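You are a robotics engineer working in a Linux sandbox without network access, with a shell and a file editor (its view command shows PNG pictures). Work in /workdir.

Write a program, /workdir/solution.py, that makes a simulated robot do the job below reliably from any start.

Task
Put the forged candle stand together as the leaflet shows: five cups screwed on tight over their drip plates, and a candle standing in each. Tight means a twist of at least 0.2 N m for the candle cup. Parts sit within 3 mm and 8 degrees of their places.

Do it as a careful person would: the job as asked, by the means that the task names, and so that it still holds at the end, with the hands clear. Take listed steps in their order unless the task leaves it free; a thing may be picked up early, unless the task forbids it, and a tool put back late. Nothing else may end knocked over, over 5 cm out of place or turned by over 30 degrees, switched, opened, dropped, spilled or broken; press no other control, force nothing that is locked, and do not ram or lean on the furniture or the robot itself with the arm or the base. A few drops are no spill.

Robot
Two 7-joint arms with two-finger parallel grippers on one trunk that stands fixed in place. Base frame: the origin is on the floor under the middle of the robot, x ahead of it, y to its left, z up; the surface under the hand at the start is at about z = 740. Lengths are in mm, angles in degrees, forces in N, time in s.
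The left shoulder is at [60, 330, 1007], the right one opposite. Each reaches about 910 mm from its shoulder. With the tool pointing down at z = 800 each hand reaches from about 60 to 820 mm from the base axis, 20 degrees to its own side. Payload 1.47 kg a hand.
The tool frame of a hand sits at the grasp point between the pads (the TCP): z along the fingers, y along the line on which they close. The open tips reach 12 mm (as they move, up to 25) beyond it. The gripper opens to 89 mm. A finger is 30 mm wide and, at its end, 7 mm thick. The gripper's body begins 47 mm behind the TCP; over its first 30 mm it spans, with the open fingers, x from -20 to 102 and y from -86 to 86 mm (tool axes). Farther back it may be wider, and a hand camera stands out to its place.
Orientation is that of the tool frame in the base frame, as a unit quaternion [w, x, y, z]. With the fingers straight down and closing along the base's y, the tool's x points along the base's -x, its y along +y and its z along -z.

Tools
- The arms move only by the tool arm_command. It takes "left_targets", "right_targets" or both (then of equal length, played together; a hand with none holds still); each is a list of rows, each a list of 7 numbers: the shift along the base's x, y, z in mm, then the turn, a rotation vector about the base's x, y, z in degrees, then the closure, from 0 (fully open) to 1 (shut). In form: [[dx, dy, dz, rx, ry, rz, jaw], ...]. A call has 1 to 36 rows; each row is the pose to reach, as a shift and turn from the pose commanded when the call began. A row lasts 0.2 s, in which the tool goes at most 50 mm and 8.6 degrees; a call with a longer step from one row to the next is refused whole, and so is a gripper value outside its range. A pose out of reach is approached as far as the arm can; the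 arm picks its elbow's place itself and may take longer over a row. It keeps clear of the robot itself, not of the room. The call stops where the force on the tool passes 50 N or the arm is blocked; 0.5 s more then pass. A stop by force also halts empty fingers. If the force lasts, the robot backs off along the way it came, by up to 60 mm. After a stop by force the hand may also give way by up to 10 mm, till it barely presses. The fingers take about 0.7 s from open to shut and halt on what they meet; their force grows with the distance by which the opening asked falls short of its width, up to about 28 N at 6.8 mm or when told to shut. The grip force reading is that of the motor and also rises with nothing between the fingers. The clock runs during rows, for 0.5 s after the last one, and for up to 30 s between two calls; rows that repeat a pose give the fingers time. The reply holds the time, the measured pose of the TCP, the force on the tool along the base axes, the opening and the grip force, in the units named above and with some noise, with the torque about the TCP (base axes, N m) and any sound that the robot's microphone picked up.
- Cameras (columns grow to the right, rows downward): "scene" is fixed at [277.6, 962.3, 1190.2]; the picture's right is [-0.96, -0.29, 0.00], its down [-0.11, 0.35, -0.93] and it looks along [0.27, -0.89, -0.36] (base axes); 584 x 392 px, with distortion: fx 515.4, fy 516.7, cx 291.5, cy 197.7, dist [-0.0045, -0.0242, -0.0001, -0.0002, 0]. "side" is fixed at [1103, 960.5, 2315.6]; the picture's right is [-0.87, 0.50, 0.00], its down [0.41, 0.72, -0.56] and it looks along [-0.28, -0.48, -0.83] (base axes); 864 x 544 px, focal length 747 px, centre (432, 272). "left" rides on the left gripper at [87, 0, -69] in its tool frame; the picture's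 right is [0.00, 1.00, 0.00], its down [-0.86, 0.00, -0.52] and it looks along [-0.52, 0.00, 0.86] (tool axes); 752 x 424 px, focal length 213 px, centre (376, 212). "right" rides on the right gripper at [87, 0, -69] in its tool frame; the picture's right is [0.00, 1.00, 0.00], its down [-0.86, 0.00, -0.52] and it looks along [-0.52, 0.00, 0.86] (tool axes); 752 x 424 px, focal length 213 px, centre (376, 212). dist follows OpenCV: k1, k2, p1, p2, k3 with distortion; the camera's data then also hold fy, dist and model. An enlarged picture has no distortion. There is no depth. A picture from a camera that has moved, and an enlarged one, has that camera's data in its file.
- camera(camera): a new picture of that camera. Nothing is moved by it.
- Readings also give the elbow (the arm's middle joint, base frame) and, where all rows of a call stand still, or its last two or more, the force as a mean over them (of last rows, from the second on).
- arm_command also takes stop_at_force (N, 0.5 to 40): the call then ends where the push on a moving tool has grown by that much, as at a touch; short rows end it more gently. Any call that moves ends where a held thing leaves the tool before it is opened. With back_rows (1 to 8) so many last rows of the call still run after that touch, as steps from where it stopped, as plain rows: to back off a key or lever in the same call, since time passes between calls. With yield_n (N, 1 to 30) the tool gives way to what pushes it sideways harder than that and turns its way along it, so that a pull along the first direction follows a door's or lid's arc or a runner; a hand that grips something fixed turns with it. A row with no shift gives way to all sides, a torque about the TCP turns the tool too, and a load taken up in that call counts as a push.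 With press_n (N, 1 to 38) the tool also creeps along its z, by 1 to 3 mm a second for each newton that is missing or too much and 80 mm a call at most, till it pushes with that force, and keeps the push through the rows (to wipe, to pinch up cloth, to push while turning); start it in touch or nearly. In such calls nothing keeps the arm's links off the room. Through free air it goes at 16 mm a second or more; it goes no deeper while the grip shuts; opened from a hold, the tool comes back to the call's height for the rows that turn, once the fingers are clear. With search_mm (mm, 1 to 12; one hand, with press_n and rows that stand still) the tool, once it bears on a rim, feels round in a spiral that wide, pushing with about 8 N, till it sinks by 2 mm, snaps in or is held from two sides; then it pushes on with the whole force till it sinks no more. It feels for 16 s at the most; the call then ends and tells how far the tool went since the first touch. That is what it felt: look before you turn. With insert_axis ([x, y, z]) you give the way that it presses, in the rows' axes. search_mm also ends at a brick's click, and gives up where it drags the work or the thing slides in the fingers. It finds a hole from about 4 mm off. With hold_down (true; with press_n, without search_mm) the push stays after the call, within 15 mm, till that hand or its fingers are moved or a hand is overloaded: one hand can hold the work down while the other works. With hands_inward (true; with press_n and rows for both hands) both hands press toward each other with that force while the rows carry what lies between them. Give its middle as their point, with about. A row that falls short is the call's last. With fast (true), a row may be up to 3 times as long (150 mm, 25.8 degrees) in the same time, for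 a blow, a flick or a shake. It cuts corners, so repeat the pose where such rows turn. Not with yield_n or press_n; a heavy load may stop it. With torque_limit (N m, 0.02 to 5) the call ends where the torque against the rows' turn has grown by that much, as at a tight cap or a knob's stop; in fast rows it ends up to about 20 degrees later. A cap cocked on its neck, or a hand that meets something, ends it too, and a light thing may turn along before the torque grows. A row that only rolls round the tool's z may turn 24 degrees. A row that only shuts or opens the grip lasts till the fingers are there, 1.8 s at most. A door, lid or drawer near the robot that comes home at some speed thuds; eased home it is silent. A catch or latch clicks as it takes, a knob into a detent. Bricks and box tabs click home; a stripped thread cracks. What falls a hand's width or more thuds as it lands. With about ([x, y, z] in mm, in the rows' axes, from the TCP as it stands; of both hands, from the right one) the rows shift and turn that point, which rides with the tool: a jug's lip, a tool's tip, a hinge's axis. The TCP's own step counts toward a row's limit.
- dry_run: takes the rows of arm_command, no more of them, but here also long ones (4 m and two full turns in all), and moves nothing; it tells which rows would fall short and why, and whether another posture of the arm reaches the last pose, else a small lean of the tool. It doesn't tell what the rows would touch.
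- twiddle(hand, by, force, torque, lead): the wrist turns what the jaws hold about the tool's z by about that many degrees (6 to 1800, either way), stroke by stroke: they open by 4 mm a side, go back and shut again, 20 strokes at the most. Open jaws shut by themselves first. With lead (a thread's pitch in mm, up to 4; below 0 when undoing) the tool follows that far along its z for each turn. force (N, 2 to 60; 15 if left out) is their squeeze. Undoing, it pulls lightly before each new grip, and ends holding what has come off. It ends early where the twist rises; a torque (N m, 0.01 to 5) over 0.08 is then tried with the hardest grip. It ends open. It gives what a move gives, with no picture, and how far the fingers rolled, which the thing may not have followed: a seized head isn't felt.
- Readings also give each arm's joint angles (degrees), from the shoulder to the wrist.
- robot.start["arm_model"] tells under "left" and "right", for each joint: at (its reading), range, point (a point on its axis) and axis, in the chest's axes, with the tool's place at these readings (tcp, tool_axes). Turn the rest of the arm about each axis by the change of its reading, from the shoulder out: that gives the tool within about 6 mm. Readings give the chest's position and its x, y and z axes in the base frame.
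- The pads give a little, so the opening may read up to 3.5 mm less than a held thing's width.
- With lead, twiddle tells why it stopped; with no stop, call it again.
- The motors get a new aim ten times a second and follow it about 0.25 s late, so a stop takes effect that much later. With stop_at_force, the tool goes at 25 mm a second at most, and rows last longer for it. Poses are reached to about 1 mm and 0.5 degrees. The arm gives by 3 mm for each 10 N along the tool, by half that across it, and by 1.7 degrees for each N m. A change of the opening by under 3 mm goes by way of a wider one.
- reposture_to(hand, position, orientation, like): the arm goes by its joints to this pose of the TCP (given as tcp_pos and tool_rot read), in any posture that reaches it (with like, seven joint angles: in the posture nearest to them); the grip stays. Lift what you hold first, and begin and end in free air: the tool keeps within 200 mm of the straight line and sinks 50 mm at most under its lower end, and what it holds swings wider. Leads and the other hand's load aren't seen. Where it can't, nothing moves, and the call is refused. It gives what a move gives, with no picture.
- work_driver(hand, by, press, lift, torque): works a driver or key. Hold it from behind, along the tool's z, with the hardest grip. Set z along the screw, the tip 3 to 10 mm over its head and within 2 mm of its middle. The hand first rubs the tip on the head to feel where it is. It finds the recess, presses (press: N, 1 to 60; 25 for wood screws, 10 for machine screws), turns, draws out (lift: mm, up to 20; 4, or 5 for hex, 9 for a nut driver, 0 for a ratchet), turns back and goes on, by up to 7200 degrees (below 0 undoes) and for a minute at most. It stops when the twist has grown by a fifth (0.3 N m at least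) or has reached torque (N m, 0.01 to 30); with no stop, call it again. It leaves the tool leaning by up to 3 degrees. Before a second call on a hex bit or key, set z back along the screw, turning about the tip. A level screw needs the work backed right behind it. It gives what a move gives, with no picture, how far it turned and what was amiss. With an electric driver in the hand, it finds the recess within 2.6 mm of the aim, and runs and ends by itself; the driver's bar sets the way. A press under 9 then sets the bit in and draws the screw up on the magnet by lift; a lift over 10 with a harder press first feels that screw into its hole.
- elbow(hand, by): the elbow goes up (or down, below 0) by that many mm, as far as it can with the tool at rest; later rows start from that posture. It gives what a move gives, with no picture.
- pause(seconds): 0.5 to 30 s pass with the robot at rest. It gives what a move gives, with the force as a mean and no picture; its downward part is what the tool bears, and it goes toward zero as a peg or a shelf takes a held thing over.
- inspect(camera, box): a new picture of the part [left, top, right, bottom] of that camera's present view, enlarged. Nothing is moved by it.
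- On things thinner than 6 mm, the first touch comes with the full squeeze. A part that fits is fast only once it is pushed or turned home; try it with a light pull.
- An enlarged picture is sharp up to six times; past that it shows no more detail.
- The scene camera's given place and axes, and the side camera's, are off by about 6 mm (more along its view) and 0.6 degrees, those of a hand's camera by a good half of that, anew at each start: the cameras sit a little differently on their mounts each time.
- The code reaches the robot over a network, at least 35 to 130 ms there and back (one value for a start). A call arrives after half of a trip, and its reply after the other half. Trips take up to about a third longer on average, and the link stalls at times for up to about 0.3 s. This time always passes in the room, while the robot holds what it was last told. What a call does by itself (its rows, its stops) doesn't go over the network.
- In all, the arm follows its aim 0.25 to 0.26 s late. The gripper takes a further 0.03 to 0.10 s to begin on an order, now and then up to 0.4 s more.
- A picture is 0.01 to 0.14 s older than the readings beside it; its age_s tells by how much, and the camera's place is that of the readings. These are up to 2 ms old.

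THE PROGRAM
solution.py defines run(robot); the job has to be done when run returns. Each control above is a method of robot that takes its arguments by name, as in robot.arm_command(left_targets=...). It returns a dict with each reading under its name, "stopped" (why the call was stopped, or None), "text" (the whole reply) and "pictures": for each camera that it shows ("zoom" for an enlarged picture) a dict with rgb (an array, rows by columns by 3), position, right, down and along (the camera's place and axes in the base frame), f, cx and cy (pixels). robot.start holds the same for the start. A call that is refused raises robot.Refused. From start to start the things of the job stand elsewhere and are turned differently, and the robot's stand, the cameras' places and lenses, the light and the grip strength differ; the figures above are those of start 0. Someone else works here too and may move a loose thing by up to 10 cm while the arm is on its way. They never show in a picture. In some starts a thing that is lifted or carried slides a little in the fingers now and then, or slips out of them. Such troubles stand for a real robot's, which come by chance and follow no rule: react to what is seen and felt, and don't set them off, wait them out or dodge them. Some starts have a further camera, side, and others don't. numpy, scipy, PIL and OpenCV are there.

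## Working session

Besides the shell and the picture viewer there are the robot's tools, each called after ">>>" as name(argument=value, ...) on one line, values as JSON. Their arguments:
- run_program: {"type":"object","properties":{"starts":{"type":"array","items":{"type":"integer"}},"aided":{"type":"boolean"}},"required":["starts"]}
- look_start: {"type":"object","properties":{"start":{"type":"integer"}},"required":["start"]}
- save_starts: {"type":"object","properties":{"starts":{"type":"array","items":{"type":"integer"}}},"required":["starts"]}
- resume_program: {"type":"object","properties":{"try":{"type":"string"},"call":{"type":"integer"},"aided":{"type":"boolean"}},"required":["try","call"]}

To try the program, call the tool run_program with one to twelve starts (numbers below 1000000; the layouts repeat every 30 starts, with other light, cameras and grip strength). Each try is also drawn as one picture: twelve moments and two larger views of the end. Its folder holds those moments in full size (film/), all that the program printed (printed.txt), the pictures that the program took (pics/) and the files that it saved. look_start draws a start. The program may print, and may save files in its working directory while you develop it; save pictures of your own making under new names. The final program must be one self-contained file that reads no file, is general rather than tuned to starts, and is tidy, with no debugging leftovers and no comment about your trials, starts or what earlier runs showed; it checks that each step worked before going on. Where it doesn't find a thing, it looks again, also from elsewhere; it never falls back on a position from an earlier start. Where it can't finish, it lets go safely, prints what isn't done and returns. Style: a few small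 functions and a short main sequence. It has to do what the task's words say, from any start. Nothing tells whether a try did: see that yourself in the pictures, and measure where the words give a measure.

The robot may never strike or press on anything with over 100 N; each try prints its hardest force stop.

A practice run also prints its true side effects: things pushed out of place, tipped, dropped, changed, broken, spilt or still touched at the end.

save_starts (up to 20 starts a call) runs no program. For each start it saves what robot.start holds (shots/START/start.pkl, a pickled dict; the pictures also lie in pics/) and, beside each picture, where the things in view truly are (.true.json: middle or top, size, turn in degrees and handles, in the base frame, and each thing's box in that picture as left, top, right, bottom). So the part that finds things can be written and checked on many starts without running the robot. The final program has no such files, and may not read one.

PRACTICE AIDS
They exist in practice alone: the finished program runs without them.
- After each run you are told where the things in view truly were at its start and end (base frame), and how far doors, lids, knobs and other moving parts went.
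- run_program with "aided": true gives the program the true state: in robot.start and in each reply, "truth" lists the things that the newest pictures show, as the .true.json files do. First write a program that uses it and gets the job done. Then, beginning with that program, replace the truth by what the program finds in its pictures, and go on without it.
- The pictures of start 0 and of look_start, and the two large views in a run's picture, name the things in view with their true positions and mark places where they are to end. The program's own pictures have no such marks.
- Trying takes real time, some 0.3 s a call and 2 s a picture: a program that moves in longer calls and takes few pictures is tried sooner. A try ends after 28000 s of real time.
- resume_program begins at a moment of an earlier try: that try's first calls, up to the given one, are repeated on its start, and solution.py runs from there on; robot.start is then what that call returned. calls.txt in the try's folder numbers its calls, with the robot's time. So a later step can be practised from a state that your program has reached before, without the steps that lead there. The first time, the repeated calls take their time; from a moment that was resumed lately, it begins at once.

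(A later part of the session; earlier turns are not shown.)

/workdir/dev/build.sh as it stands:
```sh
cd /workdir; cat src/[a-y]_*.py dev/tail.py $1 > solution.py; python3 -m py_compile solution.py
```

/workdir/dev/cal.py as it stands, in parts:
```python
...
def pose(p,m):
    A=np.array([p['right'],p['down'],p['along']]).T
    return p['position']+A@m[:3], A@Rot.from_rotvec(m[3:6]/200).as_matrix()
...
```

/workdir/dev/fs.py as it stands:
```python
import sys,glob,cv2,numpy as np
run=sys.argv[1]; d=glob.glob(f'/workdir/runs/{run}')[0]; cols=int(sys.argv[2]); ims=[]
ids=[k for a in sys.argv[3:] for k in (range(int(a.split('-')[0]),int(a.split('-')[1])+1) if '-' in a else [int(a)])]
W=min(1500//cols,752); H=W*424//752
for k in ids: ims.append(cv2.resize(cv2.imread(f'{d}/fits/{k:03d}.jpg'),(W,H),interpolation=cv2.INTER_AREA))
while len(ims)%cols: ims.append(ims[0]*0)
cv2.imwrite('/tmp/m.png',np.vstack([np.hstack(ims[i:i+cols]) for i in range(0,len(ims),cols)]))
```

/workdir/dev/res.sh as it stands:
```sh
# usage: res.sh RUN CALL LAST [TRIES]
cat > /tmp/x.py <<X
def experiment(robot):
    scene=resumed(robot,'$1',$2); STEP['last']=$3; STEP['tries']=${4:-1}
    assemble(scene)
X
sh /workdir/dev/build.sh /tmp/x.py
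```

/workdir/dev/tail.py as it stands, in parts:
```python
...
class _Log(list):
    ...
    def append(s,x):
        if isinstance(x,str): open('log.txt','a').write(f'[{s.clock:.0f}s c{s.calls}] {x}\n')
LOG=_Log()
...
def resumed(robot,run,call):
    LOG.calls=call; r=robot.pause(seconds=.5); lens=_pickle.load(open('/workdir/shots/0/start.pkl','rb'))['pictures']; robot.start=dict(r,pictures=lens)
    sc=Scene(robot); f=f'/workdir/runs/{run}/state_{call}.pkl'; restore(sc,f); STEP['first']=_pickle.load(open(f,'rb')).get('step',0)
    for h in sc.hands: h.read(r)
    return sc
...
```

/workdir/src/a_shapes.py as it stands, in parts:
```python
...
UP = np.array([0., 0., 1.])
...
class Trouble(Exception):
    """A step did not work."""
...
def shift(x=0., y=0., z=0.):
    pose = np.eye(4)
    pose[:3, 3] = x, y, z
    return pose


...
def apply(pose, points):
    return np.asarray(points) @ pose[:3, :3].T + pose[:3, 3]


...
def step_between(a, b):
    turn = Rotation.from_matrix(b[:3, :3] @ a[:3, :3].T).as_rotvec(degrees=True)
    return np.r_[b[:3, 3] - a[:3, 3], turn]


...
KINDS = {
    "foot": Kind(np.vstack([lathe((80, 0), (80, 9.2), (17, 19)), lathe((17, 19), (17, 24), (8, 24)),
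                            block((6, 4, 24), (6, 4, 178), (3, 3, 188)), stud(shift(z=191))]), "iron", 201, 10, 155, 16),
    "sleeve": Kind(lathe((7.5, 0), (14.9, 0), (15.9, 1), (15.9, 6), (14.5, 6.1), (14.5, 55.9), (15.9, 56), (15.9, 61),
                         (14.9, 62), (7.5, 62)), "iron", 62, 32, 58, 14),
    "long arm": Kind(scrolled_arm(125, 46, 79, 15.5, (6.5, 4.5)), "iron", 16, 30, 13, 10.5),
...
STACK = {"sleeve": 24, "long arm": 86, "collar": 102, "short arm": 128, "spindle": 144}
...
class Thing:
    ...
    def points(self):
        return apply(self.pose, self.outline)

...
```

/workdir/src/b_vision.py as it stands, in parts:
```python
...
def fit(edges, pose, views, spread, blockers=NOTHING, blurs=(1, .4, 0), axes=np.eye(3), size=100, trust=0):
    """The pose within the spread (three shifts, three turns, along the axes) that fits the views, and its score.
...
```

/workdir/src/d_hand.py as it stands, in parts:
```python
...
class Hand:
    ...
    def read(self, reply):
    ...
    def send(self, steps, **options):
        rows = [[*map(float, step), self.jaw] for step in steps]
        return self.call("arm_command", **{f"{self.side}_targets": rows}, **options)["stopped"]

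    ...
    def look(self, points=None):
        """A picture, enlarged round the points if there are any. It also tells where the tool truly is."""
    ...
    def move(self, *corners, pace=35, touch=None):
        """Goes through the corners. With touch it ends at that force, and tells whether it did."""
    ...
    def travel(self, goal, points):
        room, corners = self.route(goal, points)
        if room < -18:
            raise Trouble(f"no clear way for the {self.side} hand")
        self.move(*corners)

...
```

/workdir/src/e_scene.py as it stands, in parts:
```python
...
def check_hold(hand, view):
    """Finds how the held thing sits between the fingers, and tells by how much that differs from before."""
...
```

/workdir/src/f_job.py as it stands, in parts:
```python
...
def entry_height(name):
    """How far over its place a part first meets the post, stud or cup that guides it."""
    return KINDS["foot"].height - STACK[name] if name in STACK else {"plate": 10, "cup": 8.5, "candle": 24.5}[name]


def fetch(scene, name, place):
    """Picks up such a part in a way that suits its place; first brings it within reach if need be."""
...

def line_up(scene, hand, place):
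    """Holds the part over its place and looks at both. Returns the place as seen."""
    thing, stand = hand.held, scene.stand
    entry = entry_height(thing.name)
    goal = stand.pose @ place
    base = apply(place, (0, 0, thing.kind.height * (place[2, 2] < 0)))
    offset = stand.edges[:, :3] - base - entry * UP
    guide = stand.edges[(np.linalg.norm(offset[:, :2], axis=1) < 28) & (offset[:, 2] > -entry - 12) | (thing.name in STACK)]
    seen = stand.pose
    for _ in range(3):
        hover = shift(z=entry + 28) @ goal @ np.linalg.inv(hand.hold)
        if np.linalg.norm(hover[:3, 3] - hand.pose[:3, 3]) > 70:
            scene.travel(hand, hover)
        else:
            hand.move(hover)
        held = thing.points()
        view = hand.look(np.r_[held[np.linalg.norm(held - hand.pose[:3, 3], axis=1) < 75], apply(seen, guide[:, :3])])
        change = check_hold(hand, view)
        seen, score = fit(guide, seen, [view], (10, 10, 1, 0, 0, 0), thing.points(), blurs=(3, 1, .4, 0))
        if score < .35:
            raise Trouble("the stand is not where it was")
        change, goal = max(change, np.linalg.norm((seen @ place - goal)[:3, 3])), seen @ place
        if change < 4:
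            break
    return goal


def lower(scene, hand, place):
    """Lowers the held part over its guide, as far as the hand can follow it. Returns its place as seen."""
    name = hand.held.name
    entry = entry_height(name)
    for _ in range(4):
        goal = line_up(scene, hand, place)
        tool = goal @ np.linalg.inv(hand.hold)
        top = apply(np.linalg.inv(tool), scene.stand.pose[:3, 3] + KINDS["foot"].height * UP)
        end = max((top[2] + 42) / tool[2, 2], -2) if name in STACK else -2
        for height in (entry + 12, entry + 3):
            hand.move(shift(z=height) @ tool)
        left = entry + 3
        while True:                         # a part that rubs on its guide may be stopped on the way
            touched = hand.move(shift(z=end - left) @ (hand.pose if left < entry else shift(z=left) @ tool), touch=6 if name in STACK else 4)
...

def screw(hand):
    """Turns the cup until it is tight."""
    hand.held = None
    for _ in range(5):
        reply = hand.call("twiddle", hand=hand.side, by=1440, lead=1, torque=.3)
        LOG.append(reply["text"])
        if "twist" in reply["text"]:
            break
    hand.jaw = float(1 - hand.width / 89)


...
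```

>>> resume_program(try="018_start0", call=89, aided=true)

```text
start 0: the program ran to its end; ended at 243 s after 53 calls; force stops 0; side effects: cs ball is still touched; picture: runs/019_start0/film.png
truly, at the start (base frame, mm): candle stand foot middle [687.0, 2.0, 840.0], turned -68.0 degrees; twisted sleeve middle [898.0, 204.0, 771.0], turned 28.0 degrees; long scrolled arm middle [771.0, 278.0, 768.0], turned -87.0 degrees; brass collar middle [511.0, 71.0, 753.0], turned -136.0 degrees; short scrolled arm middle [679.0, 440.0, 765.0], turned 91.0 degrees; bright spindle middle [688.0, 252.0, 763.0], turned 15.0 degrees; drip plate middle [585.0, -196.0, 760.0], turned -60.0 degrees; candle middle [521.0, 377.0, 791.0], turned -88.0 degrees; drip plate middle [631.0, -274.0, 760.0], turned -60.0 degrees; candle middle [523.0, 321.0, 791.0], turned -88.0 degrees; drip plate middle [676.0, -351.0, 760.0], turned -60.0 degrees; candle middle [525.0, 265.0, 791.0], turned -88.0 degrees; drip plate middle [677.0, -195.0, 760.0], turned -60.0 degrees; candle middle [527.0, 209.0, 791.0], turned -88.0 degrees; drip plate middle [722.0, -272.0, 760.0], turned -60.0 degrees; candle middle [529.0, 153.0, 791.0], turned -88.0 degrees
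truly, at the end (base frame, mm): candle stand foot middle [381.0, -121.0, 840.0], turned -39.0 degrees; twisted sleeve middle [381.0, -121.0, 795.0], turned -10.0 degrees; long scrolled arm middle [381.0, -121.0, 854.0], turned -39.0 degrees; brass collar middle [382.0, -121.0, 975.0], turned 127.0 degrees; short scrolled arm middle [679.0, 440.0, 765.0], turned 91.0 degrees; bright spindle middle [688.0, 252.0, 763.0], turned 15.0 degrees; drip plate middle [585.0, -196.0, 760.0], turned -60.0 degrees; candle middle [521.0, 377.0, 791.0], turned -88.0 degrees; drip plate middle [631.0, -274.0, 760.0], turned -60.0 degrees; candle middle [523.0, 321.0, 791.0], turned -88.0 degrees; drip plate middle [676.0, -351.0, 760.0], turned -60.0 degrees; candle middle [525.0, 265.0, 791.0], turned -88.0 degrees; drip plate middle [677.0, -195.0, 760.0], turned -60.0 degrees; candle middle [527.0, 209.0, 791.0], turned -88.0 degrees; drip plate middle [722.0, -272.0, 760.0], turned -60.0 degrees; candle middle [529.0, 153.0, 791.0], turned -88.0 degrees
crash
```

```bash
cd /workdir && cut -c1-260 runs/019_start0/log.txt; grep -E 'c(12[0-4])\]' runs/019_start0/moves.txt | cut -c1-260; python3 dev/fs.py 019* 2 3-6
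```

```text
[169s c90] == 2 mount long arm cpu 1
[169s c90] take long arm left [770.3 277.9 767.1] yaw -87 tilt 0
[178s c94]   fit#0 sight 0.71 at [770.7 277.8 740. ] moved [ 0.3 -0.2  0.   0.   0.  -0.4]
[189s c100]   fit#1 check_hold 0.73 at [ 379.8 -120.   968.4] moved [ 0.6  0.4  0.5  0.3 -0.  -0.1]
[189s c100]   fit#2 line_up 1.38 at [ 381.4 -120.2  740.6] moved [0.9 0.1 0.6 0.  0.  0. ]
[195s c103] lower long arm: entry 115 end 45.1 left 44.9 miss [-0.   0.3 44.9 -0.1 -0.2  0.3] F [ 0.2  0.3 -4.2]
[199s c107]   fit#3 mount 0.78 at [ 380.5 -121.   825.8] moved [-0.9 -0.9 -0.8 -0.4  0.7 -0.1]
[199s c107] mounted long arm: score 0.78 off [-0.9 -0.9 -0.8 -0.4  0.7 -0.1]
[199s c107] == 3 mount collar cpu 4
[199s c107] take collar left [511.3  70.6 767.2] yaw 45 tilt 0
[204s c110]   fit#4 sight 0.99 at [510.7  71.1 740. ] moved [-0.6  0.4  0.   0.   0.   0. ]
[214s c116]   fit#5 check_hold 1.13 at [ 380.7 -120.9  968.1] moved [ 0.   0.1 -0.8  0.4  0.3  0. ]
[214s c116]   fit#6 line_up 0.87 at [ 381.2 -120.6  739.8] moved [ 0.7 -0.3 -0.2  0.   0.   0. ]
[219s c120] lower collar: entry 99 end 29.3 left 75.8 miss [ 0.7  0.6 75.8  0.2  0.   0.1] F [-0.9  0.6 -1.4]
[221s c123]   fit#7 check_hold 1.10 at [ 379.8 -119.7  969. ] moved [-0.3  0.4  0.1  1.5  1.5  0. ]
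[221s c123]   fit#8 line_up 0.84 at [ 381.3 -120.5  739.8] moved [ 0.8 -0.2 -0.2  0.   0.   0. ]
[227s c127] lower collar: entry 99 end 29.3 left 75.1 miss [-0.   0.6 75.1 -0.1 -0.  -0.1] F [ 0.3  0.9 -1. ]
[229s c130]   fit#9 check_hold 1.12 at [ 380.6 -120.7  968.9] moved [-0.4  0.3  0.1  1.2  1.6 -0.3]
[229s c130]   fit#10 line_up 0.87 at [ 381.3 -120.6  740.2] moved [ 0.8 -0.3  0.2  0.   0.   0. ]
[234s c134] lower collar: entry 99 end 29.0 left 74.6 miss [-0.2  0.2 74.6  0.2 -0.  -0. ] F [ 0.2  0.  -0.8]
[236s c137]   fit#11 check_hold 1.14 at [ 379.9 -120.5  969.2] moved [-0.1 -0.   0.2  0.3  0.5  0.1]
[236s c137]   fit#12 line_up 0.80 at [ 381.2 -120.6  740.3] moved [ 0.7 -0.3  0.3  0.   0.   0. ]
[242s c141] lower collar: entry 99 end 29.0 left 62.0 miss [-0.1  0.2 62.  -0.2 -0.2 -0.1] F [-0.7  1.7 -0.7]
[243s c142] CRASH Traceback (most recent call last): | line 1258, in run | line 1263, in experiment | line 1168, in assemble | line 1242, in insist | line 1119, in mount | line 1101, in lower | <run_path>.Trouble: the collar does not go on
[243s c142] end cpu 7
[219s c120] left n=2 [  0.    0.  -45.9   0.    0.    0.    1. ] -> [381.8, -120.3, 945.9] w=33.0 F=[-0.9, 0.6, -1.4] T=[-0.01, 0.04, -0.05] q=[-67 -42 103  97  42  76 -26] stopped in row 1 (left hand): the force on the tool changed by as much as was asked; th
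[221s c121] left n=3 [-0.7 -0.6 43.2 -0.2 -0.  -0.1  1. ] -> [380.7, -121.1, 988.4] w=33.0 F=[-0.2, 0.4, -1.7] T=[-0.01, 0.01, -0.01] q=[-67 -40 100  92  40  81 -24] 
[221s c122] left n=1 [-0.5  0.3  8.4 -0.   0.  -0.   1. ] -> [379.9, -120.4, 997.1] w=33.0 F=[0.3, -0.1, -0.9] T=[0.01, -0.01, 0.0] q=[-67 -39 100  92  39  82 -24] 
[223s c124] left n=1 [  0.5   0.  -16.3  -1.4  -1.4   0.1   1. ] -> [380.4, -120.9, 981.1] w=33.0 F=[-1.1, 0.1, -1.7] T=[0.04, 0.01, 0.0] q=[-64 -39  99  96  40  76 -25] 
```

View /tmp/m.png

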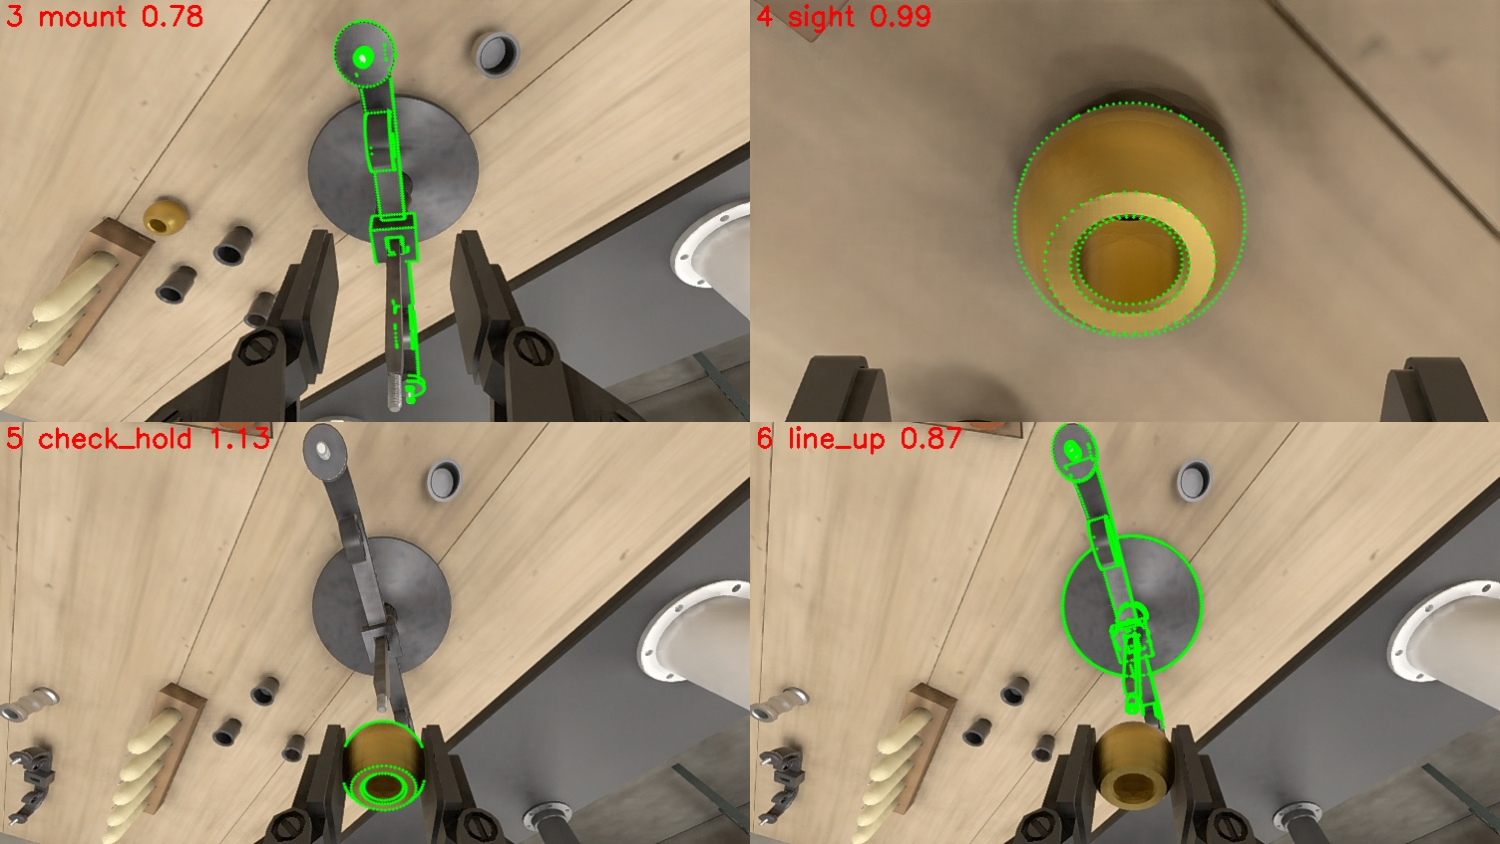

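```bash
cd /workdir && cat > /tmp/x.py <<'E'
def experiment(robot):
    scene=resumed(robot,'019_start0',107)
    hand,place=fetch(scene,'collar',shift(z=102))
    goal=line_up(scene,hand,place); tool=goal@np.linalg.inv(hand.hold)
    def go(h,d): 
        for k in (12,0): hand.move(shift(*d,h+k)@tool)
    def show(tag): LOG.append(f'{tag} {step_between(tool,hand.pose)} F {hand.force}')
    for d in ((0,0),(1.5,0),(-1.5,0),(0,1.5),(0,-1.5)):
        go(90,d); out=[]
        for i in range(8):
            st=hand.send([(0,0,-k,0,0,0) for k in (1,2,3,4)]); out.append(f'{step_between(tool,hand.pose)[:3]}{hand.force}')
            if np.linalg.norm(hand.force)>20: break
        LOG.append(f'{d}: '+' '.join(out[1:]).replace('  ',' '))
        hand.send([(0,0,10*k,0,0,0) for k in (1,2,3,4)])
    for d in ((0,0),(2,0),(0,-2)):
        go(95,d); st=hand.send([(0,0,-4*k,0,0,0) for k in range(1,16)],yield_n=2,stop_at_force=15); show(f'yield {d} {st}')
        hand.send([(0,0,10*k,0,0,0) for k in range(1,7)])
E
sh dev/build.sh /tmp/x.py
```

```text
(no output)
```

>>> resume_program(try="019_start0", call=107, aided=true)

```text
start 0: the program ran to its end; ended at 304 s after 77 calls; force stops 0; side effects: cs ball is still touched; picture: runs/020_start0/film.png
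truly, at the start (base frame, mm): candle stand foot middle [687.0, 2.0, 840.0], turned -68.0 degrees; twisted sleeve middle [898.0, 204.0, 771.0], turned 28.0 degrees; long scrolled arm middle [771.0, 278.0, 768.0], turned -87.0 degrees; brass collar middle [511.0, 71.0, 753.0], turned -136.0 degrees; short scrolled arm middle [679.0, 440.0, 765.0], turned 91.0 degrees; bright spindle middle [688.0, 252.0, 763.0], turned 15.0 degrees; drip plate middle [585.0, -196.0, 760.0], turned -60.0 degrees; candle middle [521.0, 377.0, 791.0], turned -88.0 degrees; drip plate middle [631.0, -274.0, 760.0], turned -60.0 degrees; candle middle [523.0, 321.0, 791.0], turned -88.0 degrees; drip plate middle [676.0, -351.0, 760.0], turned -60.0 degrees; candle middle [525.0, 265.0, 791.0], turned -88.0 degrees; drip plate middle [677.0, -195.0, 760.0], turned -60.0 degrees; candle middle [527.0, 209.0, 791.0], turned -88.0 degrees; drip plate middle [722.0, -272.0, 760.0], turned -60.0 degrees; candle middle [529.0, 153.0, 791.0], turned -88.0 degrees
truly, at the end (base frame, mm): candle stand foot middle [381.0, -121.0, 840.0], turned -39.0 degrees; twisted sleeve middle [381.0, -121.0, 795.0], turned -10.0 degrees; long scrolled arm middle [382.0, -120.0, 854.0], turned -39.0 degrees; brass collar middle [382.0, -122.0, 976.0], turned 127.0 degrees; short scrolled arm middle [679.0, 440.0, 765.0], turned 91.0 degrees; bright spindle middle [688.0, 252.0, 763.0], turned 15.0 degrees; drip plate middle [585.0, -196.0, 760.0], turned -60.0 degrees; candle middle [521.0, 377.0, 791.0], turned -88.0 degrees; drip plate middle [631.0, -274.0, 760.0], turned -60.0 degrees; candle middle [523.0, 321.0, 791.0], turned -88.0 degrees; drip plate middle [676.0, -351.0, 760.0], turned -60.0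 degrees; candle middle [525.0, 265.0, 791.0], turned -88.0 degrees; drip plate middle [677.0, -195.0, 760.0], turned -60.0 degrees; candle middle [527.0, 209.0, 791.0], turned -88.0 degrees; drip plate middle [722.0, -272.0, 760.0], turned -60.0 degrees; candle middle [529.0, 153.0, 791.0], turned -88.0 degrees
```

```bash
cd /workdir && cut -c1-420 runs/020_start0/log.txt | tail -n +3
```

```text
[213s c117]   fit#1 check_hold 1.16 at [ 380.1 -119.5  968. ] moved [-0.7  1.  -0.6  0.5  0.3  0.1]
[213s c117]   fit#2 line_up 0.81 at [ 381.5 -120.1  739.7] moved [ 1.   0.2 -0.3  0.   0.   0. ]
[226s c127] (0, 0): [-0.5 -0.5 81.3][ 0.  0.2 -2.2] [-0.6 0.3 77.5][ 0.7 0.4 -1.1] [-0.9 0.1 72.7][-0.5 0.3 -1.1] [-0.8 -0.1 71.2][-2.7 2.7 1.2] [-0.6 -0.3 66.9][-2.4 3.2 1.8] [-0.7 -0.1 62.4][-3.4 3.  0.4] [-0.8 0.2 57.6][ 0.  0.1 -2. ]
[240s c138] (1.5, 0): [ 1.6 0.3 81.3][-0.1 -0.8 -1.8] [ 0.8 -0.1 78. ][-3.7 0.6 1.4] [ 0.3 -0.2 76.5][-3.9 0.9 5.2] [-0.3 -0.1 70.7][-5.4 2.6 2.7] [-0.7 -0.1 66.4][-4.9 0.6 1.2] [-0.5 -0.1 62.7][-5.9 2.6 2.4] [-0.6 0.2 58.3][-4.1 0.6 1.7]
[254s c149] (-1.5, 0): [-1.6 0.7 81.5][-0.5 0.4 -1.3] [-1.2 0.1 77.9][ 0. -0.7 -2. ] [-1.5 0. 73.5][ 0.2 -0.2 -1.8] [-1.3 -0.1 69.3][-1.3 0.2 -1.6] [-1.3 0. 65.6][ 0.4 -0.1 -1.7] [-1.4 0.4 61.5][-0.8 0.9 -1.5] [-1.3 0. 57.2][ 0.2 -0.2 -1.3]
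[268s c160] (0, 1.5): [ 0.4 2. 81.6][ 0.  0.5 -1.6] [ 0.6 1.4 77.8][ 0.1 -0.9 -0.9] [-0.3 1.3 74.4][-2.5 0.2 1.9] [-0.  1.5 69.8][-3.5 0.  1.9] [-0.1 1.5 66.3][-2.3 -1.  0.7] [-0.3 1.8 61.7][-3.5 1.1 0.7] [-0.4 1.8 58.4][-3.9 2.2 1.6]
[283s c171] (0, -1.5): [ 1. -0.8 81.4][-0.8 -0.1 -0.6] [ 1. -0.9 78.2][-0.6 1. -0.7] [ 0.2 -0.5 75.7][-4.  2.6 3.8] [-0. -0.6 69.6][-3.2 1.6 1.9] [-0.1 -0.6 65.9][-4.  3.5 2.4] [-0.5 -0.1 61.9][-3.5 3.  1.2] [-0.8 0. 59.1][-5.  3.1 3.1]
[289s c175] yield (0, 0) None [-1.   1.  36.5  0.  -0.1 -0.1] F [ 2.2 -0.8  0. ]
[296s c179] yield (2, 0) None [-1.2  1.3 36.4 -0.1 -0.2 -0.1] F [ 2.3 -2.2  0.7]
[302s c183] yield (0, -2) stopped in row 12 (left hand): the force on the tool changed by as much as was asked; the commanded pose now lies on the row's line, as far along as the tool got [-0.7 -0.3 58.7  0.  -0.1 -0.1] F [ 1.3  1.4 -3.9]
[304s c184] end cpu 2
```

```bash
cd /workdir && python3 - <<'E'
s=open('src/f_job.py').read(); i=s.index('def line_up'); j=s.index('def screw')
s=s[:i]+'''def line_up(scene, hand, place):
    """Holds the part over its place and looks at both. Returns the place as seen."""
    thing, stand = hand.held, scene.stand
    entry, seen = entry_height(thing.name), stand.pose
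    offset = stand.edges[:, :3] - apply(place, (0, 0, thing.kind.height * (place[2, 2] < 0))) - entry * UP
    guide = stand.edges[(np.linalg.norm(offset[:, :2], axis=1) < 28) & (offset[:, 2] > -max(entry % 40, 20) - 12)]
    for _ in range(3):
        goal = seen @ place
        hover = shift(z=entry + 28) @ goal @ np.linalg.inv(hand.hold)
        if np.linalg.norm(hover[:3, 3] - hand.pose[:3, 3]) > 70:
            scene.travel(hand, hover)
        else:
            hand.move(hover)
        held = thing.points()
        view = hand.look(np.r_[held[np.linalg.norm(held - hand.pose[:3, 3], axis=1) < 75], apply(seen, guide[:, :3])])
        change = check_hold(hand, view)
        seen, score = fit(stand.edges if thing.name in STACK else guide, seen, [view], (10, 10, 1, 0, 0, 0),
                          thing.points(), blurs=(3, 1, .4, 0), trust=.05)
        if score < .35:
            raise Trouble("the stand is not where it was")
        if max(change, np.linalg.norm((seen @ place - goal)[:3, 3])) < 4:
            break
    return seen @ place


def lower(scene, hand, place):
    """Lowers the held part over its guide, as far as the hand can follow it. Returns its place as seen."""
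    name = hand.held.name
    entry = entry_height(name)
    for _ in range(4):
        goal = line_up(scene, hand, place)
        tool = goal @ np.linalg.inv(hand.hold)
        top = apply(np.linalg.inv(tool), scene.stand.pose[:3, 3] + KINDS["foot"].height * UP)
        end = max((top[2] + 42) / tool[2, 2], -1) if name in STACK else -2
        for height in (entry + 12, entry + 3):
            hand.move(shift(z=height) @ tool)
        hand.move(shift(z=end) @ tool, touch=15 if name in STACK else 5)
        left = hand.pose[2, 3] - tool[2, 3]
        LOG.append(f"lower {name}: entry {entry} end {end:.1f} left {left:.1f} miss {step_between(tool, hand.pose)} F {hand.force}")
        if left < (entry if name == "cup" else max(end, 0) + 3):
            return goal
        hand.move(shift(z=entry + 20) @ tool, pace=15)
    raise Trouble(f"the {name} does not go on")


'''+s[j:]
s=s.replace("(offset[:, 2] > -max(entry % 40, 20) - 12)","(offset[:, 2] > -min(entry + 12, 40))")
open('src/f_job.py','w').write(s)
E
sh dev/res.sh 019_start0 107 21
```

```text
(no output)
```

>>> resume_program(try="019_start0", call=107, aided=true)

```text
start 0: the program ran to its end; ended at 1037 s after 278 calls; force stops 0; side effects: none; picture: runs/021_start0/film.png
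truly, at the start (base frame, mm): candle stand foot middle [687.0, 2.0, 840.0], turned -68.0 degrees; twisted sleeve middle [898.0, 204.0, 771.0], turned 28.0 degrees; long scrolled arm middle [771.0, 278.0, 768.0], turned -87.0 degrees; brass collar middle [511.0, 71.0, 753.0], turned -136.0 degrees; short scrolled arm middle [679.0, 440.0, 765.0], turned 91.0 degrees; bright spindle middle [688.0, 252.0, 763.0], turned 15.0 degrees; drip plate middle [585.0, -196.0, 760.0], turned -60.0 degrees; candle middle [521.0, 377.0, 791.0], turned -88.0 degrees; drip plate middle [631.0, -274.0, 760.0], turned -60.0 degrees; candle middle [523.0, 321.0, 791.0], turned -88.0 degrees; drip plate middle [676.0, -351.0, 760.0], turned -60.0 degrees; candle middle [525.0, 265.0, 791.0], turned -88.0 degrees; drip plate middle [677.0, -195.0, 760.0], turned -60.0 degrees; candle middle [527.0, 209.0, 791.0], turned -88.0 degrees; drip plate middle [722.0, -272.0, 760.0], turned -60.0 degrees; candle middle [529.0, 153.0, 791.0], turned -88.0 degrees
truly, at the end (base frame, mm): candle stand foot middle [381.0, -120.0, 840.0], turned -39.0 degrees; twisted sleeve middle [381.0, -120.0, 795.0], turned -9.0 degrees; long scrolled arm middle [381.0, -120.0, 854.0], turned -39.0 degrees; brass collar middle [381.0, -121.0, 855.0], turned 131.0 degrees; short scrolled arm middle [381.0, -120.0, 893.0], turned -128.0 degrees; bright spindle middle [381.0, -120.0, 907.0], turned -38.0 degrees; drip plate middle [381.0, -120.0, 934.0], turned -39.0 degrees; candle middle [521.0, 377.0, 791.0], turned -88.0 degrees; drip plate middle [478.0, -198.0, 876.0], turned -48.0 degrees; candle middle [523.0, 321.0, 791.0], turned -88.0 degrees; drip plate middle [327.0, -189.0, 912.0], turned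 -37.0 degrees; candle middle [524.0, 265.0, 791.0], turned -88.0 degrees; drip plate middle [284.0, -42.0, 876.0], turned -69.0 degrees; candle middle [435.0, -52.0, 968.0], turned -82.0 degrees; drip plate middle [435.0, -52.0, 912.0], turned -67.0 degrees; candle middle [327.0, -189.0, 968.0], turned -126.0 degrees
crash
```

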